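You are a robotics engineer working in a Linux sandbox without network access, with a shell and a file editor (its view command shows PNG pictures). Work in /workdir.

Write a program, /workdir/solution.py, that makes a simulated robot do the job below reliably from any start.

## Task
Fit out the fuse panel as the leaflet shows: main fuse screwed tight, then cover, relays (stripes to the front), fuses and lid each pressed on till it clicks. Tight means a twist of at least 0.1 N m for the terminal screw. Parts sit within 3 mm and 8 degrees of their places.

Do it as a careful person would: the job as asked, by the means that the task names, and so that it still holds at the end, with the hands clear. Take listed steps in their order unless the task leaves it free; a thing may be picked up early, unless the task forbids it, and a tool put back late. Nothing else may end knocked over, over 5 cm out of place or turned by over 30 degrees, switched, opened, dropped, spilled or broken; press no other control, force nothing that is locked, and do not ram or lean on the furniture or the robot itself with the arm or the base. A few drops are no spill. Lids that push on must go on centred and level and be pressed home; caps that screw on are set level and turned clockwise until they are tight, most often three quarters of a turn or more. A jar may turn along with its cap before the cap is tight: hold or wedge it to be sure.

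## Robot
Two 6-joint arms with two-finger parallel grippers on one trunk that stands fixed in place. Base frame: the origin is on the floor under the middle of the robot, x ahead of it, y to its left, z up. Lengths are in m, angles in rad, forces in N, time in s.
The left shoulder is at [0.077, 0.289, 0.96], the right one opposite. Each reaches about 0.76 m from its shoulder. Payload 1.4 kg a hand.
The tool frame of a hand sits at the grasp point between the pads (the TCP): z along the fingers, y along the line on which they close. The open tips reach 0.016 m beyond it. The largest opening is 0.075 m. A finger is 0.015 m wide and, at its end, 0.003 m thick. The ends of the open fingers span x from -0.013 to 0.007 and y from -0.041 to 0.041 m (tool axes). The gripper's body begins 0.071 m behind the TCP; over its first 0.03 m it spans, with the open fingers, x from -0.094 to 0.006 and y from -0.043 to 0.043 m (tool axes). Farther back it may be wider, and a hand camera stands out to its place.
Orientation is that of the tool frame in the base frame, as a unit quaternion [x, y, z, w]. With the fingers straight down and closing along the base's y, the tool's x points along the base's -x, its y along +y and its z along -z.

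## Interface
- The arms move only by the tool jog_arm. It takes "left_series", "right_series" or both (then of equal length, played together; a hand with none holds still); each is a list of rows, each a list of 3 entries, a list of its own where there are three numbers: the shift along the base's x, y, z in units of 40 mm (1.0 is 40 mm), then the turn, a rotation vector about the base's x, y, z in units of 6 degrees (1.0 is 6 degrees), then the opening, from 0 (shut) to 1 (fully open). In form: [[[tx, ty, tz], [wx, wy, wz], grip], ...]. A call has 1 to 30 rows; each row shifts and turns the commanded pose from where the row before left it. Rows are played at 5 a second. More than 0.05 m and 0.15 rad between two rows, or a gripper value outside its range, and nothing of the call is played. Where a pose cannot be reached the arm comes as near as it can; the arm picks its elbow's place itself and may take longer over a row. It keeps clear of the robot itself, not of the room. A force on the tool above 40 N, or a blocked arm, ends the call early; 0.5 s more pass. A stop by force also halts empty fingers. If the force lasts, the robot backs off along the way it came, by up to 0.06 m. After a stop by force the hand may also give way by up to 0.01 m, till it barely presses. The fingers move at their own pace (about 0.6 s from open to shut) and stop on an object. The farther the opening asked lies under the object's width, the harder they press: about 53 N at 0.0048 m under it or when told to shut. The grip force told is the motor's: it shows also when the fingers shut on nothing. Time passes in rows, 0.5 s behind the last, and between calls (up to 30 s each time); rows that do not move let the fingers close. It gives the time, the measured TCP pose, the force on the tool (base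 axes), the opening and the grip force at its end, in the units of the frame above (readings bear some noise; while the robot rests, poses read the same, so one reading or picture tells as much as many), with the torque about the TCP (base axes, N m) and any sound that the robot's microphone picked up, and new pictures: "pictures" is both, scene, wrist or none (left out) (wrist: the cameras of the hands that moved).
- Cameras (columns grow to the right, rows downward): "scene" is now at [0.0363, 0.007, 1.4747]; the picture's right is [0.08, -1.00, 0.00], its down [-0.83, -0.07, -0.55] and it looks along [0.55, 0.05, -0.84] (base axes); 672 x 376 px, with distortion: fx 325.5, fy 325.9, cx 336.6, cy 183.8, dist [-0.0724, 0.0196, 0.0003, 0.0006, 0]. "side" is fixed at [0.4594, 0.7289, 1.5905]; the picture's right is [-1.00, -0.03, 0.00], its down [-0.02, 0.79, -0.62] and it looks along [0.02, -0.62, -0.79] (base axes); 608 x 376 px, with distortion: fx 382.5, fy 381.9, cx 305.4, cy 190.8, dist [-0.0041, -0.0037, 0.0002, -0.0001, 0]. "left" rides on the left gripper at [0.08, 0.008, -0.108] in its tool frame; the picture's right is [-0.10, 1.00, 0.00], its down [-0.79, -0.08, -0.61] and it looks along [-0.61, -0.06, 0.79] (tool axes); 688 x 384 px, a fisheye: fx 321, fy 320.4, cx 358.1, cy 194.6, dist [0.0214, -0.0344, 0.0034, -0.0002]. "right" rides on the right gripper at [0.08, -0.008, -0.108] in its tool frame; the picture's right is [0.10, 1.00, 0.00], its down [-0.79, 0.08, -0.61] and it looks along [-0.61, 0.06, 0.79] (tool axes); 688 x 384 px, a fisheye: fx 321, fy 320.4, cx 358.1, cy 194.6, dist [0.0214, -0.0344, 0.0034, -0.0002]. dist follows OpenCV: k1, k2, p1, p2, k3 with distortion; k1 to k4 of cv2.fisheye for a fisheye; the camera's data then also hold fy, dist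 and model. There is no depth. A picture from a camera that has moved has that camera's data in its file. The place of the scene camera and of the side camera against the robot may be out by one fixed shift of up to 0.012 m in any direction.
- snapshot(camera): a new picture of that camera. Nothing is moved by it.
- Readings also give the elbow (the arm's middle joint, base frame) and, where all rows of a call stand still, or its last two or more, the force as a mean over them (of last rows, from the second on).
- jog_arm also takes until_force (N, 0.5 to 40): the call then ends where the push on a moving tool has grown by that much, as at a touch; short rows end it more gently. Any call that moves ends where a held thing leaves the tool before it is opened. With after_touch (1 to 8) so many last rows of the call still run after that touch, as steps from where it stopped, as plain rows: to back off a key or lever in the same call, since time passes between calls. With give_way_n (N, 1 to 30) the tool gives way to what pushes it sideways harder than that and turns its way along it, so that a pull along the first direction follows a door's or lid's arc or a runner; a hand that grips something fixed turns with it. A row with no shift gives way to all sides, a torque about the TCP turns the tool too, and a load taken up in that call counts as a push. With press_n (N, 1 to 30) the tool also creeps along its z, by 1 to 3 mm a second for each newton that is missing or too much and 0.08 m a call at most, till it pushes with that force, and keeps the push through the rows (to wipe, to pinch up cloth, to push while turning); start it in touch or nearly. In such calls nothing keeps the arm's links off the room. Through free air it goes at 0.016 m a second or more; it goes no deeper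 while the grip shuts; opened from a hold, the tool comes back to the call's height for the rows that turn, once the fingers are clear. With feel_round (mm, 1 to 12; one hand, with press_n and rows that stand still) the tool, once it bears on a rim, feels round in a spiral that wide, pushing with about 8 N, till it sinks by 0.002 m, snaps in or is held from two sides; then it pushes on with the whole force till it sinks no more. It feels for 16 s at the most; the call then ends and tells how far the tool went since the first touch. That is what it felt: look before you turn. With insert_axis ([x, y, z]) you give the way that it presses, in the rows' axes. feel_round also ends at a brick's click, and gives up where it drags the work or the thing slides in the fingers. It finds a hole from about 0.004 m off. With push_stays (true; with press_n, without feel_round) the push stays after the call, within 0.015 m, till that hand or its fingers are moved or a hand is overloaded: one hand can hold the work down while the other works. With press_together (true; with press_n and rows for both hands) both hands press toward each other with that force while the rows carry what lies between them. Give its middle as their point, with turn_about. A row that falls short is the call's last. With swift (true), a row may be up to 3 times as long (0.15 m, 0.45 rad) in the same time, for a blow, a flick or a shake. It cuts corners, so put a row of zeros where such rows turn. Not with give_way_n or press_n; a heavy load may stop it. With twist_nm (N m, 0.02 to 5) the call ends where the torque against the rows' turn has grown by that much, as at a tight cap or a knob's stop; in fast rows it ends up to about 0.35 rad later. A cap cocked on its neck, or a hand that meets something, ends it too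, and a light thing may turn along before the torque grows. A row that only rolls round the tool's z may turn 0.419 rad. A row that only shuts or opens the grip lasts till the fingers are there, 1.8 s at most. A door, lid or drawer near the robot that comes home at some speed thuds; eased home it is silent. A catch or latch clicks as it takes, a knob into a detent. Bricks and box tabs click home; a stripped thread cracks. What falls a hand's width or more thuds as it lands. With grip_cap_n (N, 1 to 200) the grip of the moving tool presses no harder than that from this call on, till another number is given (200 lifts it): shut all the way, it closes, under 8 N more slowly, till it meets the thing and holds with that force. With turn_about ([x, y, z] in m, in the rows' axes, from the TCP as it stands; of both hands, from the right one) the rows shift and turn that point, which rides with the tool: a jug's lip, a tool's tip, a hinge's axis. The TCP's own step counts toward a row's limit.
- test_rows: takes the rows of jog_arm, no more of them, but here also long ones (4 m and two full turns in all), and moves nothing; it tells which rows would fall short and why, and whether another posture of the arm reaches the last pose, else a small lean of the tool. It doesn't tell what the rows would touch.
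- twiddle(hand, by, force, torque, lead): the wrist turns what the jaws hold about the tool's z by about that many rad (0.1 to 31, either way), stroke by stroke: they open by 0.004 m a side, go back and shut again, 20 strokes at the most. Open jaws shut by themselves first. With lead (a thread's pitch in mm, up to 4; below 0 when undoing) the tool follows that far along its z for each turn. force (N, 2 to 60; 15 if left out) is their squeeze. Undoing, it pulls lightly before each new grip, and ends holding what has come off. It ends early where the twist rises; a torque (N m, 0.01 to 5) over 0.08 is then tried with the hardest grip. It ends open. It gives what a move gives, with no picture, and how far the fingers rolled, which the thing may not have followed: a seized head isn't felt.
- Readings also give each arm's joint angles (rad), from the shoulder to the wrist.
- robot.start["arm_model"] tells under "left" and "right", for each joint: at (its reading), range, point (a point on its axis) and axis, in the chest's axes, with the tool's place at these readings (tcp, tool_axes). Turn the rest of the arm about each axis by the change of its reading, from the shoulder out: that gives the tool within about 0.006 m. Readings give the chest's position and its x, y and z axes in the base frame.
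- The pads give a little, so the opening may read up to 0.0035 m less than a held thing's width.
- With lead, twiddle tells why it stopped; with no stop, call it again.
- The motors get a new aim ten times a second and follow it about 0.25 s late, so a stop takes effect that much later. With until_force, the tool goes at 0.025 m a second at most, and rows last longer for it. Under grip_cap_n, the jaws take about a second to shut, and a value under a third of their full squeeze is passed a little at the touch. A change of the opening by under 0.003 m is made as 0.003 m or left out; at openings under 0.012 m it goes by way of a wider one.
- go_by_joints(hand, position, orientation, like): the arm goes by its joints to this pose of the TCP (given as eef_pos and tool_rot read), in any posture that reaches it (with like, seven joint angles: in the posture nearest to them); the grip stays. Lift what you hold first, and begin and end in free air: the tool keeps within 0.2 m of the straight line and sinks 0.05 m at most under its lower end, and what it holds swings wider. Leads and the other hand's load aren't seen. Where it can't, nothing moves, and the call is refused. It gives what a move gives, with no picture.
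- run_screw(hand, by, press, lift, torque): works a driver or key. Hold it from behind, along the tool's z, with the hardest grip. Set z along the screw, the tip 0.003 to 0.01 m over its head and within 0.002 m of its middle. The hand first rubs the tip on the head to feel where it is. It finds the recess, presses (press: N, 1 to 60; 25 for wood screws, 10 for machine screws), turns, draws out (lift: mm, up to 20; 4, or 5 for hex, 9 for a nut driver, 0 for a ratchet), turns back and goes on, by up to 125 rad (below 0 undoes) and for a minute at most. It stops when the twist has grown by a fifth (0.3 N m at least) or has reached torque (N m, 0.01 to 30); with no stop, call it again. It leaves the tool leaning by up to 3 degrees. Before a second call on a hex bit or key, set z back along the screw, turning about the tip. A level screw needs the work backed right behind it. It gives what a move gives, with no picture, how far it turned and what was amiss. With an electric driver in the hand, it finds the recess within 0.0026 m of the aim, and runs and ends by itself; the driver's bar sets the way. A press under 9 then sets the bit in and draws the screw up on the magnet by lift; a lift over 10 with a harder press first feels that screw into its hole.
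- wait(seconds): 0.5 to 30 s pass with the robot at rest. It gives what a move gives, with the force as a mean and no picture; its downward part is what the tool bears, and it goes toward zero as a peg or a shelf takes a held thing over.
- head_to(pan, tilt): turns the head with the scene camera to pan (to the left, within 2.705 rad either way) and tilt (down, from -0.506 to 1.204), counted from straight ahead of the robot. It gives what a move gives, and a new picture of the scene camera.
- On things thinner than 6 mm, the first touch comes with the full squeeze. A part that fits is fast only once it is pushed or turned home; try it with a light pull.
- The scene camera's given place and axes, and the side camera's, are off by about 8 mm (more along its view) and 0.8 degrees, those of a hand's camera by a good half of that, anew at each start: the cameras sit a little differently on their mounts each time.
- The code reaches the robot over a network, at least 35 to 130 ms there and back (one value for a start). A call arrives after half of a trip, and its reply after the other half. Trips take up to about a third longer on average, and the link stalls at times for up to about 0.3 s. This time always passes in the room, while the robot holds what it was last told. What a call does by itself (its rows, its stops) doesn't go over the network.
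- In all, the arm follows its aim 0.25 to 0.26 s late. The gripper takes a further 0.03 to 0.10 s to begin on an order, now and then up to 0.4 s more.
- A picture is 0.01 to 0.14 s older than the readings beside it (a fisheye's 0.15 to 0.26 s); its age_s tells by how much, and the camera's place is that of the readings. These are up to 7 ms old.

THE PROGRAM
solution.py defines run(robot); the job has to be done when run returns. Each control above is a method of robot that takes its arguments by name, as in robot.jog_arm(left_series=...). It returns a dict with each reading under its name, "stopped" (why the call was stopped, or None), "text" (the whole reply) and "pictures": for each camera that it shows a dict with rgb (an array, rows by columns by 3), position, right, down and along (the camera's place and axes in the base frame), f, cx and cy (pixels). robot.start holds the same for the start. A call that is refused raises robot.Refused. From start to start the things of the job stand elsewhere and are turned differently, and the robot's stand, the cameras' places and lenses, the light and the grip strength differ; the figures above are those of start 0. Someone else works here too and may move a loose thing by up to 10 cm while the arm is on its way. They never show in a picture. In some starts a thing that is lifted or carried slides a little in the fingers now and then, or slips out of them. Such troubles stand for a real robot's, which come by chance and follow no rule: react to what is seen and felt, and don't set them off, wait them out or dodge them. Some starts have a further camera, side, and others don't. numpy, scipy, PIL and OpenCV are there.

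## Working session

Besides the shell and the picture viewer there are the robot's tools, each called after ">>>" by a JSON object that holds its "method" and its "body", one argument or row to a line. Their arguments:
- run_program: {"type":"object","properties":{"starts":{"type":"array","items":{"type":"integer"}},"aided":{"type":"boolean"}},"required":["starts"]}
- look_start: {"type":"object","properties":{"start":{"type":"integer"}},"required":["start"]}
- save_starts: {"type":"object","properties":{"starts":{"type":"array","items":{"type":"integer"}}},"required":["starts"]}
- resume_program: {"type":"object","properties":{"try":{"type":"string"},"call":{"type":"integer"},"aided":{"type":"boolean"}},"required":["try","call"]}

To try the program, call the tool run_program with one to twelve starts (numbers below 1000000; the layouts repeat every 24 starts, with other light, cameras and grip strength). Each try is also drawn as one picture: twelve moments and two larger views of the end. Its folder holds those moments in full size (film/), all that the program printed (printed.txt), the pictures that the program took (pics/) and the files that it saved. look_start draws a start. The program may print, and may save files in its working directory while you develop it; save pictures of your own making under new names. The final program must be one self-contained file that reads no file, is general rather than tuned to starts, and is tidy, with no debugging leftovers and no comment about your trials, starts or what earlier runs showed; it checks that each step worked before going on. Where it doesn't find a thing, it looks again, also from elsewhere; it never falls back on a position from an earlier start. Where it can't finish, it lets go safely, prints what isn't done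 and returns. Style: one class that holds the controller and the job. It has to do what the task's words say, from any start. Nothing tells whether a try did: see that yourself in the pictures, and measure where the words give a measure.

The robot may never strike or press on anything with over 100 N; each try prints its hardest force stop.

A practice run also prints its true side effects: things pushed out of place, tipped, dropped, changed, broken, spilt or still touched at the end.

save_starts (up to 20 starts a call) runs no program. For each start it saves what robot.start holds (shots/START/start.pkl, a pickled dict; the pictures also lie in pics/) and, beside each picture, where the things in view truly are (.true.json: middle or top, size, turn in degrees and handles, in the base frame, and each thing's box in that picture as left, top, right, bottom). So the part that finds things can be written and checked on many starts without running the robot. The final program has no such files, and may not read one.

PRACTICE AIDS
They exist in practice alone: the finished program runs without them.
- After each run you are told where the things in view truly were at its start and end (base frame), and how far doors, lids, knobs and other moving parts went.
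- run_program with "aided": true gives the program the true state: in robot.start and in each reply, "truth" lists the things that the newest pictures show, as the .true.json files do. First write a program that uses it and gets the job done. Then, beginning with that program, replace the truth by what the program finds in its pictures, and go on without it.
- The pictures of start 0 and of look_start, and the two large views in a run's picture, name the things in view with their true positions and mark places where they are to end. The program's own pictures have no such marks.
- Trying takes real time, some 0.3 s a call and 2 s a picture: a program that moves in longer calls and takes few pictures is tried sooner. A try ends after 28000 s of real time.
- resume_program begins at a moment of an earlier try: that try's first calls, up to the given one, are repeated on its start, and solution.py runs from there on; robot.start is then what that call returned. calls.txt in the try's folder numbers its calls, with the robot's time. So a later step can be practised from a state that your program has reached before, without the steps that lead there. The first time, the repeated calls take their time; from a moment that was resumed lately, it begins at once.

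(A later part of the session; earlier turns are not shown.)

```bash
cd /workdir; sed -n 760,1090p dev/job.py
```

```text
            # A thing that lies askew is first set down where it comes to rest level.
            plan = (thing.askew and self.plan_stopover(name, places) or bound_for("panel", self.plan(name, self.pose(name), places), final=True)
                    or self.plan_stopover(name, places))
            if not plan:
                break
            self.take(name, plan)
        raise Trouble(f"no grasp takes the {name} to its place")

    def press(self, hand, aim, point, limit):
        """Pushes down with a point of the tool, harder and harder, until a click is heard or the force is at its limit."""
        for force in (14, 21, *range(28, 65, 4)):
            stopped = self.clicked or self.play(hand, [pushing(hand, aim, point, (0, 0, -f)) for f in (force - 4, force)], 1)
            self.force(hand, f"press {force}")
            if stopped or self.clicked or self.now[f"{hand}_contact_force"][2] > limit:
                break
        self.play(hand, [aim])

    def press_with_tips(self, hand, name):
        """Presses on the top of a thing with shut fingers until it clicks."""
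        tool, top = self.tool(hand), self.pose(name) @ flat(z=kind(name).top)
        top = flat(*top[:3, 3]) @ pinch(0, 0, heading_of(tool), tilt_of(tool))
        self.grip[hand] = 0.0
        self.move(hand, raised(top, 0.014), trim=1, still=3, look=True)
        self.locate(self.wrist_view(hand), "panel", [name])
        self.move(hand, raised(top, 2 * MM), 4 * MM)
        self.press(hand, self.as_read(hand, top), CORNER, 33)
        self.move(hand, raised(top, 0.025), 0.01, trim=0)

    def click_in(self, name, seats):
        hand, seat = self.fetch(name, seats)
        size, self.clicked = kind(name), False
        place = self.enter(hand, "panel", seat)
        for limit in (31, 34):
            self.play(hand, [self.holding(hand, raised(place, height), 4) for height in np.linspace(size.entry - 5 * MM, 0, 4)])
            self.press(hand, self.holding(hand, place), self.things[name].at[:3, 3], limit)
            if self.clicked:
                break
            if self.seen_off(hand, "panel", seat)[2] > size.entry - 1.4 * MM:
                raise Trouble(f"the {name} is not in its place")
        self.release(hand, "panel", place)
        self.things[name].found = True
        if not self.clicked:
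            self.press_with_tips(hand, name)
        if not self.clicked:
            raise Trouble(f"the {name} did not click")
        self.things[name].fast = True

    # ------------------------------------------------------------ the main fuse and its screws
    def lay_main_fuse(self):
        hand, seat = self.fetch("main fuse", both_ways(0, -113, 14.3))
        place = self.enter(hand, "panel", seat)
        self.play(hand, [self.holding(hand, raised(place, -0.5 * MM), force) for force in (3, 0)])
        self.release(hand, "panel", place, look=True)
        fit = self.fit_part(self.sight(hand, "panel"), "main fuse", spread(np.array([2, 2, 1.5]), np.array([3, 3, 3])))
        off = gap(self.pose("main fuse"), fit.pose)
        self.note("LAID", off[:3] / MM, off[3:] / DEG, fit.match)
        self.things["main fuse"].found = fit.match < 0.55 or (np.abs(off[:3]).max() < 3 * MM and np.abs(off[3:]).max() < 8 * DEG)
        if not self.things["main fuse"].found:
            raise Trouble("the main fuse does not lie on its posts")

    def first_turn(self, hand, seats):
        """Of seats that lie all round, clockwise, the few in a row through which the hand can best turn the held screw."""
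        boxes, body, ease = self.obstacles(), self.bulk("main fuse")[:1], []
        for seat in seats:
            tool = self.pose("panel") @ seat @ inverse(self.held(hand).at)
            margin = min(self.reachable(hand, raised(tool, lift)) for lift in (0, 0.03))
            ease.append(min(2.5 * margin - 0.1, 1 + margin / 20, self.clearance(hand, [tool], 0.013, body) / (5 * MM),
                            0.6 + self.clearance(hand, [tool], 0.013, boxes) / (2.5 * MM)))
        runs = [np.minimum.accumulate(np.roll(ease, -k)[:5]) for k in range(len(seats))]
        first = np.argmax([2 * run[0] + run.clip(0, 0.3).sum() + 0.2 * (run > 0).sum() for run in runs])
        return (2 * seats)[first:first + max((runs[first] > 0).sum(), 2)]

    def start_screw(self, name, post):
        """Puts a screw into its post and gives it a first turn by hand. Let go any higher than the thread, it would topple."""
        seats = [raised(post, THREAD) @ flat(yaw=-yaw * DEG) for yaw in range(0, 360, 10)]
        hand, _ = self.fetch(name, seats)
        seats = self.first_turn(hand, seats)
        place = self.enter(hand, "panel", seats[0])
        self.note("start turn", len(seats) * 10 - 10, "heading", heading_of(self.tool(hand)) / DEG)
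        for count in range(3):
            turns = seats[::-1] + seats if count else seats[:1] + seats
            rows = [(turns[0], 2)] + [(seat, 5 + 2 * count) for seat in turns] + [(seats[-1], 1)]
            self.play(hand, [self.holding(hand, raised(self.pose("panel") @ seat, -MM), force) for seat, force in rows], look=True)
            if self.seen_off(hand, "panel", seats[-1])[2] < 1.7 * MM:
                break
        self.release(hand, "panel", place, look=True)
        self.sight(hand, "panel")
        rise = self.seen_rise(hand, post)
        if rise is not None and rise < 2 * MM:
            raise Trouble(f"the {name} does not stand in its post")

    def stroke_room(self, hand, at, post):
        """The lowest and highest yaw of the driver, held as at says, that the arm reaches over a post."""
        axis, boxes = self.pose("panel") @ raised(post, HEAD), self.obstacles(["driver"])
        away = axis[:3, 3] - arm_base(hand)
        middle = np.arctan2(away[1], away[0]) - heading_of(axis @ inverse(at))

        def free(yaw):
            tool = axis @ flat(yaw=yaw) @ inverse(at)
            return self.reachable(hand, raised(tool, 0.005)) > 0.07 and self.clearance(hand, [tool], 0.034, boxes) > 0

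        return [middle + sign * 4 * DEG * len(list(itertools.takewhile(free, middle + sign * np.arange(4, 65, 4) * DEG))) for sign in (-1, 1)]

    def driver_well_held(self):
        """Whether enough of the handle's thick part lies between the pads, at about the angle at which it was taken."""
        driver = self.things["driver"]
        x, _, z = carry(driver.at, np.outer(np.arange(63, 90), (0, 0, MM))).T / MM
        return ((x < 6) & (z < 16) & (x > z - 22)).sum() > 12 and abs(tilt_of(driver.at) - driver.tilt) < 15 * DEG

    def fetch_driver(self):
        driver = self.things["driver"]
        for _ in range(5):
            if driver.lost or driver.fallen:
                self.stand_up("driver")
            if driver.on in SIDE:
                self.check_hold(driver.on)
                if self.driver_well_held():
                    return driver.on
                self.put_driver_back()
            if not self.things["stand"].found:
                self.overlook("stand")
            pose, options = self.pose("driver"), []
            for option in self.grasps("driver", pose, range(30, 71, 5)):
                if self.clearance(option.hand, [pose @ option.grasp], option.opening, self.obstacles(["driver"])) > 0:
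                    sweep = min(np.ptp(self.stroke_room(option.hand, inverse(option.grasp), post)) for post in POSTS)
                    options.append((4 * min(sweep, 104 * DEG) + min(sweep, 120 * DEG) / 2 + min(option.margin, 0.4) / 2 - option.tilt, option))
            if options:
                self.pick("driver", max(options, key=lambda option: option[0])[1])
        raise Trouble("no grasp takes the screwdriver")

    def twist(self, hand):
        """The torque with which the screw resists the driver."""
        force = self.now.get(f"{hand}_mean force", self.now[f"{hand}_contact_force"])
        return self.now[f"{hand}_ft_torque"][2] + np.cross(self.tool(hand)[:3, 3] - self.pose("driver")[:3, 3], force)[2]

    def seen_rise(self, hand, post):
        """How far a screw stands up from the copper tab on its post, by how much of the tab it hides; None if none shows."""
        view, tab = self.wrist_view(hand), self.pose("panel") @ post
        spots = np.mgrid[-7:7.1:0.5, -7.5:7.6:0.5, :1].reshape(3, -1).T * MM
        pixels = project(view, carry(tab, spots))
        solids = solids_of(self.assembly("panel", ["screw 0", "screw 1"]), self.pose("panel"), 0.1 * MM)
        shown = in_picture(view, pixels) & ~hidden(view.pose[:3, 3], carry(tab, spots), solids)
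        if shown.sum() < 300:
            return None
        red, _, blue = ((sample(view.rgb, pixels[None, shown])[0] + 4) / table_colour(view)).T
        copper = np.clip((red - blue) / (red + blue), -0.1, 0.25)
        slope = carry(inverse(tab), view.pose[:3, 3]) - spots[shown]
        slope, spots = slope[:, :2] / slope[:, 2:], spots[shown, :2] / MM

        def covers(low, high, radius):
            height = np.clip(-(spots * slope).sum(1) / (slope ** 2).sum(1), low, high)
            return np.clip(radius - np.linalg.norm(spots + height[:, None] * slope, axis=1) + 0.5, 0, 1)

        # Blur and shade make the screw look somewhat taller and its travel shorter than they are.
        rises = np.arange(-1, 10, 0.2)
        fits = [np.corrcoef(-copper, np.max([covers(rise + 2, rise + 4, 5.2), covers(rise, rise + 2, 4), covers(0, rise, 2.7)], 0))[0, 1]
                for rise in rises]
        self.note("rise", rises[np.argmax(fits)], max(fits), self.screw_truth())
        return (rises[np.argmax(fits)] - 1.1) / 0.78 * MM if max(fits) > 0.75 else None

    def stray(self, hand):
        """By how much the held thing truly lies off the place where the hand's aim should have put it."""
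        thing = self.held(hand)
        self.sight(hand, "panel", learn=False)
        self.check_hold(hand)
        return gap(true_tool(hand, self.aim[hand], self.errors[hand]) @ thing.at, self.pose(thing.name))

    def tighten(self, name, post):
        """Runs a screw down in quarter turns: the leaning hand swings round it, lifts the tip and swings back."""
        hand, driver = self.fetch_driver(), self.things["driver"]
        low, high = self.stroke_room(hand, driver.at, post)
        last, middle, first = yaws = (low + high) / 2 + np.array([-0.5, 0, 0.5]) * STROKE
        rise = (inverse(post) @ self.things[name].at)[2, 3]
        self.note("strokes", (high - low) / DEG, "from", heading_of(flat(yaw=first) @ inverse(self.things["driver"].at)) / DEG)

        def tip(yaw, height, force=0.0):
            """Under load the hand also draws back or pushes on, to undo what the driver has pivoted in the fingers."""
            stray = np.array([np.interp(yaw, yaws, column) for column in strays.T])
            draw = np.clip(0.7 * (tilt_of(driver.at) - driver.tilt) / DEG, -3, 3) * min((first - yaw) / (30 * DEG), 1) * (force > 5) * MM
            ahead = turn((0, 0, heading_of(inverse(driver.at))))[:, 0]
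            spot = self.pose("panel") @ raised(post, rise + HEAD + height * MM) @ flat(yaw=yaw) @ frame(-draw * ahead)
            return self.holding(hand, self.local[hand] @ nudged(spot, -stray), force)

        def back(yaw, height=4.5):
            return [tip(y, height) for y in (yaw, *eased(yaw, first, 7))] + [tip(first, 3), tip(first, 1.5)]

        self.line_up(hand, "panel", raised(post, rise + HEAD) @ flat(yaw=first), (0.035, 0.011))
        self.trim(hand, 0.5)
        strays = np.tile(self.stray(hand), (3, 1))
        rises, weight = [], self.now[f"{hand}_contact_force"][2]
        for k in (1, 0):
            self.play(hand, [tip(yaw, 10) for yaw in eased(yaws[k + 1], yaws[k], 6)], look=True)
            with contextlib.suppress(Trouble):
                strays[:k + 1] = self.stray(hand)
        idle = [self.twist(hand)]
        self.play(hand, back(last, 8), look=True, swift=True)
        while len(rises) < 16 or rises[-16] - rise > 0.8 * MM:
            rises.append(rise)
            for attempt in range(3):
                error = self.stray(hand) - strays[2]
                self.note("hover", len(rises) - 1, error[:3] / MM, "tilt", np.arccos(-self.things["driver"].at[2, 2]) / DEG, self.screw_truth())
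                if self.now[f"{hand}_contact_force"][2] > weight + 4.5:
                    error[2] = min(error[2], 0)
                strays[2] += 0.6 * error
                if np.linalg.norm(error[:2]) < 2 * MM and abs(error[2]) < 2.5 * MM:
                    break
                self.play(hand, back(first - 15 * DEG)[::3], look=True, swift=True)
            if not self.driver_well_held():
                self.play(hand, [tip(first, height) for height in (6, 12, 18, 24)])
                raise Trouble("the screwdriver has slid in the fingers")
            seen = self.seen_rise(hand, post)
            rise = rise if seen is None else np.clip(0.7 * rise + 0.3 * seen, 0, THREAD + MM)
            path = np.linspace(first - 2 * DEG, last, 17)[1:] if rise < 1.1 * MM else eased(first - 2 * DEG, last, 9)
            turning = [tip(first - 1 * DEG, -1), tip(first - 2 * DEG, -2.5, 3)] + [tip(yaw, -2.5, 7.5) for yaw in path]
            stopped = self.play(hand, turning, swift=True, twist_nm=0.15)
            self.check_grip(hand)
            yaw = middle + wrap(yaw_of(inverse(self.pose("panel")) @ self.pose("driver")) - middle) if stopped else last
            height = self.height(hand, self.pose("panel") @ raised(post, HEAD + rise))
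            self.note("turned", (first - yaw) / DEG, "twist", self.twist(hand), height / MM)
            if height < -8 * MM and seen is None:
                self.play(hand, [tip(yaw, height) for height in (0, 6, 12, 18)])
                raise Trouble(f"the screwdriver does not meet the {name}")
            for nudge in range(14 if stopped else 0):
                twist = self.twist(hand) - np.median(idle)
                if twist >= TIGHT or yaw < last - 4 * DEG or (nudge > 3 and twist < 0.08):
                    break
                yaw -= 2.5 * DEG
                self.play(hand, [tip(yaw, -2.5, 8)], 2)
                self.note("twist", self.twist(hand), self.height(hand, self.pose("panel") @ raised(post, HEAD)), self.screw_truth())
            twist, rise = self.twist(hand) - np.median(idle), max(rise - 0.23 * MM * (height < 0), 0)
            idle.append(self.twist(hand))
            yaw += (2.5 + 4 * max(twist, 0)) * DEG
            if twist >= TIGHT and rise < 1.5 * MM:
                self.play(hand, [tip(yaw, height) for height in (-2.5, -2.5, 1, 6, 12, 18)])
                self.note("lifted", self.screw_truth())
                self.things[name].at = post
                return
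            self.things[name].at = raised(post, rise)
            self.play(hand, [tip(yaw, -1)] * (2 if twist > 0.1 else 0) + back(yaw), look=True, swift=True)
        raise Trouble(f"the {name} does not get tight")

    # ------------------------------------------------------------ the job
    def get_ready(self):
        self.survey()
        for hand in SIDE:
            self.find_mount(hand)

    def put_driver_back(self):
        driver = self.things["driver"]
        if driver.lost or driver.fallen:
            self.stand_up("driver")
        if driver.on in SIDE:
            self.set_down(driver.on, "stand", flat(0, 0, 6 * MM, yaw_of(driver.home[1])))

    def next_of(self, word, colour):
        parts = [thing for name, thing in self.things.items()
                 if name.startswith(word + " ") and name[-1].isdigit() and colour_of(thing.model) == colour and not thing.fast]
        return min(parts, key=lambda thing: thing.on == word + " rack").name

    def click_next(self, word, colour, seats):
        self.click_in(self.next_of(word, colour), seats)

    def steps(self):
        yield "finding the parts", self.get_ready
        yield "laying the main fuse", self.lay_main_fuse
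        for k in (0, 1):
            yield f"starting screw {k}", partial(self.start_screw, f"screw {k}", POSTS[k])
        for k in (0, 1):
            yield f"tightening screw {k}", partial(self.tighten, f"screw {k}", POSTS[k])
        yield "putting the screwdriver back", self.put_driver_back
        yield "the cover", partial(self.click_in, "cover", both_ways(0, -113, 0))
        for colour, x, y in RELAY_PLACES:
            yield f"a {colour} relay", partial(self.click_next, "relay", colour, both_ways(x, y, 0)[:1])
        for colour, x, y in FUSE_PLACES:
            yield f"a {colour} fuse", partial(self.click_next, "fuse", colour, both_ways(x, y, 0))
        yield "the lid", partial(self.click_in, "lid", both_ways(0, 0, -8.4))

    def recover(self, afresh):
        """Lifts the hands into free air and looks the table over again. Afresh, a held thing is put back first."""
        for hand in SIDE:
            tool, thing = self.tool(hand), self.held(hand)
            if tool[2, 3] < TABLE + 0.12:
                self.move(hand, raised(tool, 0.035), 8 * MM, trim=1)
            if thing:
                self.check_grip(hand)
                if afresh or thing.home[0] and not self.things[thing.home[0]].found:
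                    self.survey()
                if afresh:
                    self.set_down(hand, *thing.home)
        if not any(map(self.held, SIDE)):
            self.survey()

    def attempt(self, label, step):
        for count in range(7):
            try:
                if count:
                    self.recover(count % 3 == 2)
                step()
                return True
            except Exception as trouble:
                print(f"{label}: {trouble}")
                self.note("TROUBLE", label, trouble, "" if isinstance(trouble, Trouble) else __import__("traceback").format_exc())
        return False

    def let_go(self, hand):
        """Puts what the hand holds back where it came from, or else on a free spot of the table."""
        thing = self.held(hand)
        spots = (pose for poses in self.free_spots(thing.name) for pose in poses if self.reachable(hand, pose @ inverse(thing.at)) > 0.05)
        for place in [thing.home] + [(None, pose) for pose in itertools.islice(spots, 2)]:
                if self.held(hand):
                    self.move(hand, raised(self.tool(hand), 0.03), 8 * MM, trim=1)
                    self.set_down(hand, *place)

    def run(self):
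        steps = list(self.steps())
        while steps and self.attempt(*steps[0]):
            del steps[0]
        for hand in filter(self.held, SIDE):
            self.let_go(hand)
        for hand in SIDE:
                self.park(hand)
        print("Not done: " + ", ".join(label for label, _ in steps) if steps else "The fuse panel is fitted out.")
```

```bash
cd /workdir; cat dev/ctl.py
```

```text
from models import *

CAMERA_MOUNT = {"right": frame((0.0800, -0.0077, -0.1070), turn((-0.534, -0.484, 1.4157))),
                "left": frame((0.0800, 0.0078, -0.1060), turn((-0.496, -0.547, 1.6020)))}
JITTER = spread(0.8, 0.17)
FUSE_RACK = (("orange", "green", "orange", "yellow"), ("yellow", "blue", "green", "red"))
RELAY_RACK = (("white", "blue"), ("white", "brown"))


class Trouble(Exception):
    pass


class Base:
    def __init__(self, robot):
        self.robot = robot
        self.now = robot.start
        self.grip = {hand: 1.0 for hand in SIDE}
        self.aim = {hand: self.reading(hand) for hand in SIDE}
        self.sag = {hand: np.zeros(6) for hand in SIDE}
        self.errors = {hand: ARM_GUESS.copy() for hand in SIDE}
        self.doubt = {hand: np.diag(ARM_DOUBT ** 2) for hand in SIDE}
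        self.local = {hand: np.eye(4) for hand in SIDE}
        self.mount = dict(CAMERA_MOUNT)
        self.clicked = False
        self.learnt = set()
        self.scenes = []
        self.things = {}
        self.add("panel", panel_model(), at=flat(z=PLATE))
        for name, part in (("fuse rack", rack_model(159.3)), ("relay rack", rack_model(119.6)), ("tray", tray_model()),
                           ("cover", cover_model()), ("lid", lid_model()), ("stand", stand_model()),
                           ("leaflet", leaflet_model())):
            self.add(name, part, at=flat(z=TABLE))
        self.add("driver", driver_model(), "stand", flat(0, 0, 6.5 * MM))
        self.add("main fuse", main_fuse_model(), "tray", flat(0, 0, 20 * MM))
        for k, x in enumerate((-22, 22)):
            self.add(f"screw {k}", screw_model(), "tray", flat(x * MM, -58 * MM, 23.5 * MM))
        for r, row in enumerate(FUSE_RACK):
            for c, colour in enumerate(row):
                self.add(f"fuse {r}{c}", fuse_model(colour), "fuse rack", flat(0.024 - 0.048 * r, 0.054 - 0.036 * c, 0.026))
        for r, row in enumerate(RELAY_RACK):
            for c, colour in enumerate(row):
                self.add(f"relay {r}{c}", relay_model(colour), "relay rack", flat(0.026 - 0.052 * r, 0.03 - 0.06 * c, 0.026, c * (2 * r - 1) * np.pi / 2))

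    def note(self, *words):
        pass

    # ------------------------------------------------------------ what is where
    def add(self, name, part, on=None, at=None):
        self.things[name] = SimpleNamespace(name=name, model=part, on=on, at=at, origin=(on, at), home=None, surveyed=None,
                                            found=name[-1].isdigit(), fast=False, lost=False, fallen=False, askew=False,
                                            slid=False, goal=None, tilt=None)

    def pose(self, name):
        if name is None or name in SIDE:
            return np.eye(4) if name is None else self.tool(name)
        return self.pose(self.things[name].on) @ self.things[name].at

    def root(self, name):
        on = self.things[name].on
        return name if on is None or on in SIDE else self.root(on)

    def attach(self, name, on, pose=None):
        thing = self.things[name]
        thing.on, thing.at = on, inverse(self.pose(on)) @ (self.pose(name) if pose is None else pose)

    def assembly(self, name, without=()):
        return joined((np.eye(4), self.things[name].model), *[(thing.at, self.assembly(thing.name, without))
                      for thing in self.things.values() if thing.on == name and thing.name not in without])

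    def held(self, hand):
        return next((thing for thing in self.things.values() if thing.on == hand), None)

    def bulk(self, name):
        return [(self.pose(name) @ inner, corners) for inner, corners in self.things[name].model.bulk]

    def obstacles(self, without=(), doubt=0.0):
        """The boxes that the things fill, widened by doubt for those that only the scene camera has found."""
        return [(pose, corners + np.outer((-doubt, doubt), (1, 1, 0)) * (not self.things[self.root(name)].found))
                for name, thing in self.things.items() if thing.on not in SIDE and not thing.lost and name not in without
                for pose, corners in self.bulk(name)]

    # ------------------------------------------------------------ the arms
    def reading(self, hand):
        return frame(self.now[f"{hand}_eef_pos"], Rotation.from_quat(self.now[f"{hand}_tool_rot"]).as_matrix())

    def opening(self, hand):
        return self.now[f"{hand}_opening"]

    def tool(self, hand):
        return self.local[hand] @ true_tool(hand, self.reading(hand), self.errors[hand])

    def as_read(self, hand, goal, rounds=3):
        """What the arm reads when its tool is truly at goal."""
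        goal = read = inverse(self.local[hand]) @ goal
        for _ in range(rounds):
            read = nudged(read, gap(true_tool(hand, read, self.errors[hand]), goal))
        return read

    def play(self, hand, poses, still=0, look=False, **options):
        """Takes the hand's aim through poses (as read), one a row where a row can go that far."""
        path, pace = [self.aim[hand]], 3 if options.get("swift") else 1
        for pose in poses:
            path += straight(path[-1], pose, 0.048 * pace, 0.145 * pace)
        steps = [gap(a, b) for a, b in zip(path, path[1:])]
        if look and steps and np.linalg.norm(steps[-1][:3]) > 6 * MM:
            # A sudden stop leaves the arm swinging, the more so the farther it reaches.
            steps[-1:] = 0.7 * steps[-1], 0.3 * steps[-1]
            still = max(still, 1 + (np.linalg.norm(path[-1][:3, 3] - arm_base(hand)) > 0.66))
        steps += [np.zeros(6)] * max(still, look)
        rows = [[(step[:3] / 0.04).tolist(), (step[3:] / (6 * DEG)).tolist(), self.grip[hand]] for step in steps]
        self.aim[hand] = path[-1]
        while rows:
            batch, rows = rows[:30], rows[30:]
            pictures = {"pictures": "wrist"} if look and not rows else {}
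            self.now = self.robot.jog_arm(**{f"{hand}_series": batch}, **options, **pictures)
            self.clicked |= "snap" in self.now["text"] or "click" in self.now["text"]
            if self.now["stopped"]:
                self.aim[hand] = nudged(self.reading(hand), self.sag[hand])
                self.check_grip(hand)
                break
        return self.now["stopped"]

    def trim(self, hand, share):
        """Takes up a share of the gap that sag and friction leave between the aim and the arm."""
        change = share * gap(self.aim[hand], self.reading(hand))
        self.aim[hand], self.sag[hand] = nudged(self.aim[hand], change), self.sag[hand] + change

    def set_opening(self, hand, opening):
        self.grip[hand] = float(opening / FULL_OPENING)
        self.play(hand, [], 1)

    def move(self, hand, goal, step=0.02, trim=0.6, **options):
        self.trim(hand, trim)
        return self.play(hand, straight(self.aim[hand], self.as_read(hand, goal), step), **options)

    def miss(self, hand, goal, point=(0, 0, 0.016)):
        return gap(self.tool(hand) @ frame(point), goal @ frame(point))

    def clearance(self, hand, tools, opening, boxes, load=None):
        points, room = hand_points(opening, load)
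        return min((distances(carry(tool, points), boxes) - room).min() for tool in tools)

    def low_way(self, hand, start, end):
        """A way that keeps the hand's load just over what is beneath it, so that it cannot fall far; None if there is none."""
        points, room = hand_points(self.opening(hand), self.held(hand))
        level, rows = min(start[2, 3], end[2, 3]), len(swept(hand, start, end))
        boxes, ways = self.obstacles(doubt=0.015), []
        for shares in ((0.5, 0.5), *itertools.permutations((0, 0.35, 0.65, 1), 2)):
            corners = start[:2, 3] + np.array([(0, 0), shares, (1, 1)]) * (end - start)[:2, 3]
            lengths = np.cumsum([0, *np.linalg.norm(np.diff(corners, axis=0), axis=1)])
            count = 2 * max(int(lengths[-1] / 0.024) + 1, rows)
            along = np.linspace(0, lengths[-1], count + 1)
            poses = [frame((*(np.interp(at, lengths, column) for column in corners.T), level), pose[:3, :3])
                     for at, pose in zip(along, between(hand, start, end, count))]
            shapes = np.array([carry(self.local[hand] @ true_tool(hand, pose, self.errors[hand]), points) for pose in poses])
            needs = (least_heights(shapes, room + 13 * MM, boxes) - shapes[..., 2]).max(1)
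            needs = np.maximum(needs, [start[2, 3] - level, *[0] * (count - 1), end[2, 3] - level])
            lifts = (needs - 0.8 * np.maximum(np.abs(along[:, None] - along) - 0.016, 0)).max(1)
            poses = [raised(pose, lift) for pose, lift in zip(poses, lifts)]
            if needs.max() < 0.16 and min(joint_margin(hand, pose) for pose in poses) > 0.02:
                ways.append(((0.03 + lifts.mean()) * lengths[-1], straight(start, poses[0], 0.02) + poses[2::2] + straight(poses[-1], end, 0.02)))
        self.note("low way", len(ways), ways and np.round([(pose[2, 3] - TABLE) / MM for pose in min(ways, key=lambda way: way[0])[1]]))
        return min(ways, key=lambda way: way[0])[1] if ways else None

    def high_way(self, hand, start, end):
        """A way over the top of whatever stands between start and end."""
        boxes, best = self.obstacles(), None
        for lift in (0, 0.015, 0.03, 0.05, 0.075, 0.1, 0.13):
            height = min(start[2, 3], end[2, 3]) + lift
            up, down = (raised(pose, max(height - pose[2, 3], 0)) for pose in (start, end))
            across = swept(hand, up, down)
            truly = [true_tool(hand, pose, self.errors[hand]) for pose in across]
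            tools = [pose for a, b in zip(truly, truly[1:]) for pose in straight(a, b, 0.012)] or truly
            room = self.clearance(hand, tools, max(self.opening(hand), self.grip[hand] * FULL_OPENING), boxes, self.held(hand))
            if best is None or room > best[0]:
                best = room, (straight(start, up) if height > start[2, 3] else []) + across + (straight(down, end) if height > end[2, 3] else [])
            if room > 0.02:
                break
        self.note("travel room", best[0] / MM, "lift", lift)
        if best[0] < -3 * MM or joint_margin(hand, end) < -0.15:
            raise Trouble(f"the {hand} arm has no free way to its goal")
        return best[1]

    def travel(self, hand, goal, look=False):
        self.trim(hand, 0.7)
        path, end = [self.aim[hand]], self.as_read(hand, goal)
        for pose in self.held(hand) and self.low_way(hand, path[0], end) or self.high_way(hand, path[0], end):
            path += straight(path[-1], arm_chain(hand, within_limits(hand, pose))[0], 0.045, 0.14)
        if self.play(hand, path[1:], look=look):
            if self.held(hand):
                self.play(hand, [], 3)
            raise Trouble(f"the {hand} arm was stopped on its way: {self.now['stopped']}")

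    def park(self, hand):
        goal = leaning((0.25, -0.47 * SIDE[hand], 0.97))
        if np.linalg.norm(gap(self.tool(hand), goal)[:3]) > 0.05:
            self.travel(hand, goal)

    # ------------------------------------------------------------ seeing
    def wrist_view(self, hand):
        if hand not in (self.now.get("pictures") or ()):
            self.play(hand, [], look=True)
        view = make_view(self.now["pictures"][hand])
        view.hand, view.read, view.opening = hand, self.reading(hand), self.opening(hand)
        self.aim_view(view, self.tool(hand))
        for hull in hand_hulls(view.opening):
            shade(view, carry(self.tool(hand), hull))
        return view

    def aim_view(self, view, tool):
        view.pose = tool @ self.mount[view.hand]
        view.blockers = [hull_solid(carry(tool, hull), 0.8 * MM) for hull in hand_hulls(view.opening)]

    def find_mount(self, hand):
        """Finds where the hand's camera truly sits, from the outline of the fingers in its pictures."""
        tool, doubt, found = np.eye(4), spread(6, 0.5), 0
        for opening in (0.075, 0.04, 0.02, 0.06, 0.03):
            self.grip[hand] = opening / FULL_OPENING
            self.play(hand, [], 2, look=True)
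            view = self.wrist_view(hand)
            view.pose, view.blockers = CAMERA_MOUNT[hand], []
            shifts = [(0, 0, 0)] if found else [(0, 0, 0), *(np.vstack([np.eye(3), -np.eye(3)]) * 7 * MM)]
            fits = [fit_edges(view, finger_model(view.opening), tool, doubt, start=frame(shift) @ tool,
                              reaches=(4, 3, 2, 2) if found else (14, 10, 7, 5, 3, 2, 2)) for shift in shifts]
            fit = max(fits, key=lambda fit: fit.match)
            self.note("mount", hand, fit.match, gap(np.eye(4), fit.pose) / MM)
            if fit.match > 0.65:
                tool, doubt, found = fit.pose, np.linalg.inv(np.linalg.inv(doubt) + fit.information), found + 1
            if found == 2:
                self.mount[hand] = inverse(tool) @ CAMERA_MOUNT[hand]
                return
        raise Trouble(f"the {hand} camera does not show the fingers")

    def survey(self):
        """Finds roughly, with the scene camera, the things that stand on the table."""
        for hand in SIDE:
            self.park(hand)
        self.now = self.robot.head_to(pan=0.0, tilt=0.95)
        view = make_view(self.now["pictures"]["scene"])
        self.scenes[1:] = [make_view(self.now["pictures"]["scene"])]
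        self.scenes[-1].blockers = [hull_solid(carry(self.tool(hand), hand_points(FULL_OPENING)[0]), 0.02) for hand in SIDE]
        for name in ("panel", "leaflet", "stand", "fuse rack", "relay rack", "tray", "cover", "lid"):
            thing, part = self.things[name], self.assembly(name)
            if thing.on is None and not (thing.lost or thing.fallen) and (thing.surveyed is None or name not in ("panel", "leaflet")):
                yaws = np.arange(-30, 31, 2) if name in ("panel", "leaflet") else np.arange(-90, 90, 6)
                around, span = flat(0.58, 0, thing.at[2, 3]), np.array([0.33, 0.56])
                if thing.surveyed is not None:
                    around, span, yaws = thing.at, 0.14, yaw_of(thing.at) / DEG + np.arange(-48, 49, 6)
                pose, score = search(view, part, around, span, yaws * DEG, 3 * MM)
                self.note("survey", name, pose[:2, 3], yaw_of(pose) / DEG, score)
                if thing.surveyed is None or np.linalg.norm(gap(thing.surveyed, pose)[:2]) > 0.008:
                    thing.at, thing.surveyed, thing.found = pose, pose, False
            for inner, corners in part.bulk:
                shade(view, carry(self.pose(name) @ inner, lattice(corners)))

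    def blockers(self, without):
        return [planes for name, thing in self.things.items() if name not in without and self.root(name) not in without
                and name != "leaflet" and not thing.lost for planes in solids_of(thing.model, self.pose(name), -0.5 * MM)]

    def locate(self, view, name, without=(), span=0.02, learn=True, within=np.inf):
        """Fits a thing that stands on the table to a hand's picture, and learns from it how the arm errs."""
        hand, thing, part = view.hand, self.things[name], self.assembly(name, without)
        errors, before = self.errors[hand], self.local[hand]
        self.local[hand] = np.eye(4)
        tool = true_tool(hand, view.read, errors)
        self.aim_view(view, tool)
        slopes = np.array([gap(tool, true_tool(hand, view.read, errors + 1e-6 * row)) / 1e-6 for row in np.eye(len(errors))]).T
        blockers = self.blockers([name]) + [planes for other in without for planes in solids_of(self.things[other].model, self.pose(other), -1 * MM)]

        def starts():
            yield thing.at, NARROW
            yield thing.at, WIDE
            yaws = yaw_of(thing.at) + (np.arange(-6, 7, 2) if name == "panel" else np.arange(-45, 46, 5)) * DEG
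            for sought in [self.assembly(name)] + [part] * (len(without) > 0):
                for height in (0, -0.012, 0.012) if name == "panel" else (0,):
                    yield search(view, sought, raised(thing.at, height), span, yaws, 2 * MM)[0], WIDE
            for hop in HOPS if name != "panel" else ():
                yield levelled(best[0].pose, thing.at[2, 3]) @ hop, NARROW

        best = None
        for start, reaches in starts():
            prior = thing.at if name == "panel" else start
            over = lever(tool[:3, 3], prior[:3, 3])
            doubt = over @ (slopes @ self.doubt[hand] @ slopes.T + JITTER) @ over.T
            if name != "panel":
                doubt += spread(np.array([6, 6, 0.2]), np.array([0.1, 0.1, 4]))
            fit = fit_edges(view, part, prior, doubt, blockers, start, reaches)
            if best is None or merit(fit) > merit(best[0]):
                best = fit, prior, over, doubt
            if fit.match > (0.62 if span < 0.04 else 0.75) and fit.count > 60:
                break
        fit, prior, over, doubt = best
        self.note("locate", name, fit.match, fit.count, gap(thing.at, fit.pose)[:3] / MM, gap(thing.at, fit.pose)[3:] / DEG)
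        self.shown(view, part, fit.pose, blockers)
        shift = np.linalg.norm(carry(fit.pose @ inverse(thing.at), tool[:3, 3]) - tool[:3, 3])
        self.note("   shift", shift / MM)
        enough = 0.36 if shift < 3 * MM and fit.count > 80 else 0.52 if name == "panel" and shift > 5 * MM else 0.44
        if fit.match < enough or fit.count < 30 or shift > within:
            self.local[hand] = before
            self.aim_view(view, self.tool(hand))
            return False
        gain = learn * self.doubt[hand] @ (over @ slopes).T @ np.linalg.inv(doubt)
        self.errors[hand] = errors - gain @ gap(prior, fit.pose)
        self.doubt[hand] = self.doubt[hand] - gain @ (doubt - np.linalg.inv(np.linalg.inv(doubt) + fit.information)) @ gain.T
        seen = true_tool(hand, view.read, self.errors[hand]) @ inverse(tool) @ fit.pose
        if name != "panel":
            thing.at = levelled(seen, thing.at[2, 3])
        self.local[hand] = thing.at @ inverse(seen)
        self.aim_view(view, self.tool(hand))
        return True

    def shown(self, view, part, pose, blockers=()):
        pass

    def reachable(self, hand, goal):
        return joint_margin(hand, self.as_read(hand, goal, 1))

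    def learn_arm(self, hand):
        """Looks at the panel from a few sides."""
        panel, side, learnt = self.pose("panel"), SIDE[hand], 0
        for x, y, z, heading, tilt in ((-30, 20, 140, 10, 10), (-10, 40, 90, 45, 25), (-10, 60, 70, -25, 30), (0, 20, 60, 20, 45),
                                       (-60, 0, 170, 0, 15), (-40, 80, 110, 30, 20), (-20, 0, 100, 0, 30)):
            place = carry(panel, np.array([x, -side * y, z]) * MM)
            goal = next((pose for pose in (leaning(place, side * heading * DEG, (tilt + more) * DEG) for more in range(0, 40, 5))
                         if self.reachable(hand, pose) > 0.1), None)
            if goal is None:
                continue
            self.travel(hand, goal, look=True)
            learnt += self.locate(self.wrist_view(hand), "panel", self.loose_on("panel"), 0.05 if learnt < 2 else 0.02)
            if learnt == 4:
                self.learnt.add(hand)
                self.things["panel"].found = True
                return
        raise Trouble(f"the {hand} camera does not find the panel")
```

```bash
cd /workdir; cat dev/main_dev.py; cat dev/hook.py; cat tmp/crop.py; grep -n "^\[2\(0[4-9]\|1[01]\)\]" runs/070_start77/dbg.txt | cut -c1-260
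```

```text
import sys; sys.path.insert(0,'/workdir/dev')
from job import *
from hook import *
RESUME=None; ORDER=None
MAXREC=12
class Abort(BaseException): pass
class X(Debug,Job):
    def recover(s,afresh):
        s.count=getattr(s,'count',0)+1
        if s.count>MAXREC: raise Abort('too many troubles')
        super().recover(afresh)
    def steps(s):
        all=list(enumerate(super().steps()))
        return [((k,label),f) for k,(label,f) in ([all[k] for k in ORDER] if ORDER else all[s.first:])]
    def attempt(s,label,f):
        s.step=label[0]; s.note('=====',*label,s.now['t'],'cpu',time.process_time())
        if s.step: s.checkpoint(f's{s.step}')
        ok=super().attempt(label[1],f)
        if not ok: s.note('FAILED',label); s.tell(''); raise Abort('failed')
        return ok
def run(robot):
    s=X(robot); s.begin(robot); s.first=0
    if RESUME: s.resume(*RESUME); s.first=s.step; s.count=0
    try: s.run()
    except (Exception,Abort): s.note(traceback.format_exc())
    s.checkpoint('end')
import sys, os, pickle, time, traceback
from viz import *
from job import kind
np.set_printoptions(linewidth=220,suppress=True,precision=2,floatmode='fixed')
class Spy:
    def __init__(s,robot,owner): s._r=robot; s.start=robot.start; s.Refused=robot.Refused; s.n=0; s.owner=owner
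    def __getattr__(s,k):
        f=getattr(s._r,k)
        def g(**kw):
            r=f(**kw)
            if k!='test_rows': s.n+=1
            s.owner.called(k,kw,r); return r
        return g
def fmt(w):
    if isinstance(w,(float,np.floating)): return f'{w:.2f}' if abs(w)>=0.1 or w==0 else f'{w:.4f}'
    return str(w)
class Debug:
    verbose=True
    def begin(s,robot):
        s.robot=Spy(robot,s); s.views=0; s.truth={}; s.tag=''; s.t0=time.time()
    def note(s,*w):
        with open('dbg.txt','a') as f: print(f'[{s.robot.n}]',*[fmt(x) for x in w],file=f)
    def called(s,k,kw,r):
        extra=[l for l in r['text'].split('\n') if not l.startswith(('left_','right_','chest','head','t:','truth')) and 'joints allow' not in l and l.strip()]
        if extra or r.get('stopped'): s.note('   <<',k,r.get('t'),r.get('stopped') or '',' | '.join(extra)[:400])
        for t in r.get('truth') or []: s.truth[(t['name'],)]=t
        s.last_truth=r.get('truth') or getattr(s,'last_truth',[])
        with open('replies.pkl','ab') as f: pickle.dump((s.robot.n,k,kw,{a:b for a,b in r.items() if a!='pictures'}),f)
    def wrist_view(s,hand):
        v=super().wrist_view(hand); v.n=s.robot.n
        os.makedirs('v',exist_ok=True)
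        pic=dict(s.now['pictures'][hand]); 
        pickle.dump((hand,dict(s.now,pictures={hand:pic}),s.state()),open(f'v/{v.n:04d}.pkl','wb'))
        return v
    def shown(s,view,part,pose,blockers=()):
        if not hasattr(view,'im'): view.im=up(view,2,1.15)
        if len(part.marks): draw(view.im,view,part,pose,2,blockers=blockers)
        os.makedirs('v',exist_ok=True)
        cv2.imwrite(f'v/{getattr(view,"n",s.robot.n):04d}.jpg',(view.im[::-1,::-1] if view.fisheye else view.im)[:,:,::-1],[1,88])
    def state(s):
        d={k:v for k,v in s.__dict__.items() if k not in('robot','now','things','t0','scenes')}
        d['things']={k:{a:b for a,b in t.__dict__.items() if a!='model'} for k,t in s.things.items()}
        return d
    def restore(s,d):
        d=dict(d); T=d.pop('things'); s.__dict__.update(d)
        for k,t in T.items():
            if k=='screwdriver': k='stand'; t=dict(t,name=k)
            s.things[k].__dict__.update(t)
            if k[-1].isdigit() and t['on']: s.things[k].found=True
    def checkpoint(s,name):
        pickle.dump((s.robot.n,s.state()),open(f'ck_{name}.pkl','wb')); s.note('CHECKPOINT',name,'call',s.robot.n,'t',s.now['t'],'real',time.time()-s.t0)
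    def resume(s,run,name):
        n,d=pickle.load(open(f'/workdir/runs/{run}/ck_{name}.pkl','rb')); d.pop('truth',None); s.restore(d); s.robot.n=n
    def tell(s,*names):
        for t in s.last_truth:
            if any(n in t['name'] for n in names): s.note('   truth',t['name'],t['centre'],'yaw',t['yaw'],'tilt',t['tilt'],t['foot_top_z'])
    def force(s,hand,label=''):
        r=s.now; T=inverse(s.pose('panel'))@s.tool(hand)
        s.note(label,'t',r['t'],'tip',carry(T,[0,0,0.016])*1e3,'F',np.array(r.get(hand+'_mean force',r[hand+'_contact_force'])),'M',np.array(r[hand+'_ft_torque']),'open',r[hand+'_opening']*1e3,r[hand+'_finger_force'])
    def screw_truth(s): return [(t['yaw'],t['foot_top_z'][1]) for t in s.last_truth if 'terminal screw' in t['name'] and t['centre'][2]>0.775]
    def held_truth(s,hand):
        th=s.held(hand); P=s.pose(th.name); c=carry(P,[0,0,(kind(th.name).top+kind(th.name).foot)/2]); w=th.name.split()[0]
        T=[t for t in s.last_truth if w in t['name'] and (w!='fuse' or t['name'].endswith(' fuse'))]
        if not T: return ''
        t=min(T,key=lambda t:np.linalg.norm(t['centre']-c)); return ('truth-est',np.array(t['centre'])*1e3-c*1e3,'tilt',t['tilt'],'est',round(np.arccos(min(P[2,2],1))/DEG,1))
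import sys,cv2,numpy as np,glob
# usage: crop.py run n1 n2 ... [--box x0,y0,x1,y1] [--cols k] [--k zoom]
a=sys.argv[1:]; opt={'--box':'400,130,960,560','--cols':'2','--k':'1'}
for k in list(opt):
    if k in a: i=a.index(k); opt[k]=a[i+1]; del a[i:i+2]
run=glob.glob(f'/workdir/runs/{a[0]}*')[0]; x0,y0,x1,y1=map(int,opt['--box'].split(',')); c=int(opt['--cols']); k=float(opt['--k'])
ims=[]
for n in a[1:]:
    im=cv2.imread(f'{run}/v/{int(n):04d}.jpg')[y0:y1,x0:x1].copy(); im=cv2.resize(im,None,fx=k,fy=k,interpolation=cv2.INTER_AREA if k<1 else cv2.INTER_CUBIC); cv2.putText(im,n,(4,16),0,0.5,(0,255,255),1,cv2.LINE_AA); ims.append(im)
while len(ims)%c: ims.append(ims[0]*0)
cv2.imwrite('/workdir/tmp/a.png',np.vstack([np.hstack(ims[i:i+c]) for i in range(0,len(ims),c)]))
647:[204] locate relay rack 0.55 248 [ 1.04 -1.03 -0.16] [ 0.04 -0.15 -0.07]
648:[204]    shift 1.35
649:[205] locate relay rack 0.62 285 [-1.01 -0.54 -0.62] [-0.16  0.27 -0.32]
650:[205]    shift 1.10
651:[207] shut t 545.40 tip [ -67.21 -294.00   12.82] F [-0.14  0.18 -0.11] M [ 0.03 -0.05  0.05] open 27.00 53.00
652:[207] hold relay 01 [1.08 0.65 0.21] [-0.36 -0.09  0.12]
653:[208] lifted t 546.60 tip [ -68.41 -293.87   29.06] F [-0.20 -0.30 -1.00] M [-0.02 -0.01  0.01] open 27.40 18.40
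654:[208] low way 13 [ 79.00  79.00  79.00  77.00  74.00  72.00  71.00  71.00  71.00  81.00  95.00 110.00 113.00 113.00 112.00 110.00 105.00  91.00  87.00  87.00]
655:[209] locate panel 0.33 53 [ 0.10 -0.09 -0.01] [ 0.10 -0.08  0.09]
656:[209]    shift 0.18
657:[210] locate panel 0.33 54 [ 0.14 -0.13  0.01] [ 0.10 -0.07  0.09]
658:[210]    shift 0.23
659:[211] locate panel 0.31 50 [ 0.12 -0.18  0.11] [ 0.21 -0.04  0.08]
660:[211]    shift 0.38
661:[211] TROUBLE a blue relay the panel does not show where it should 
```

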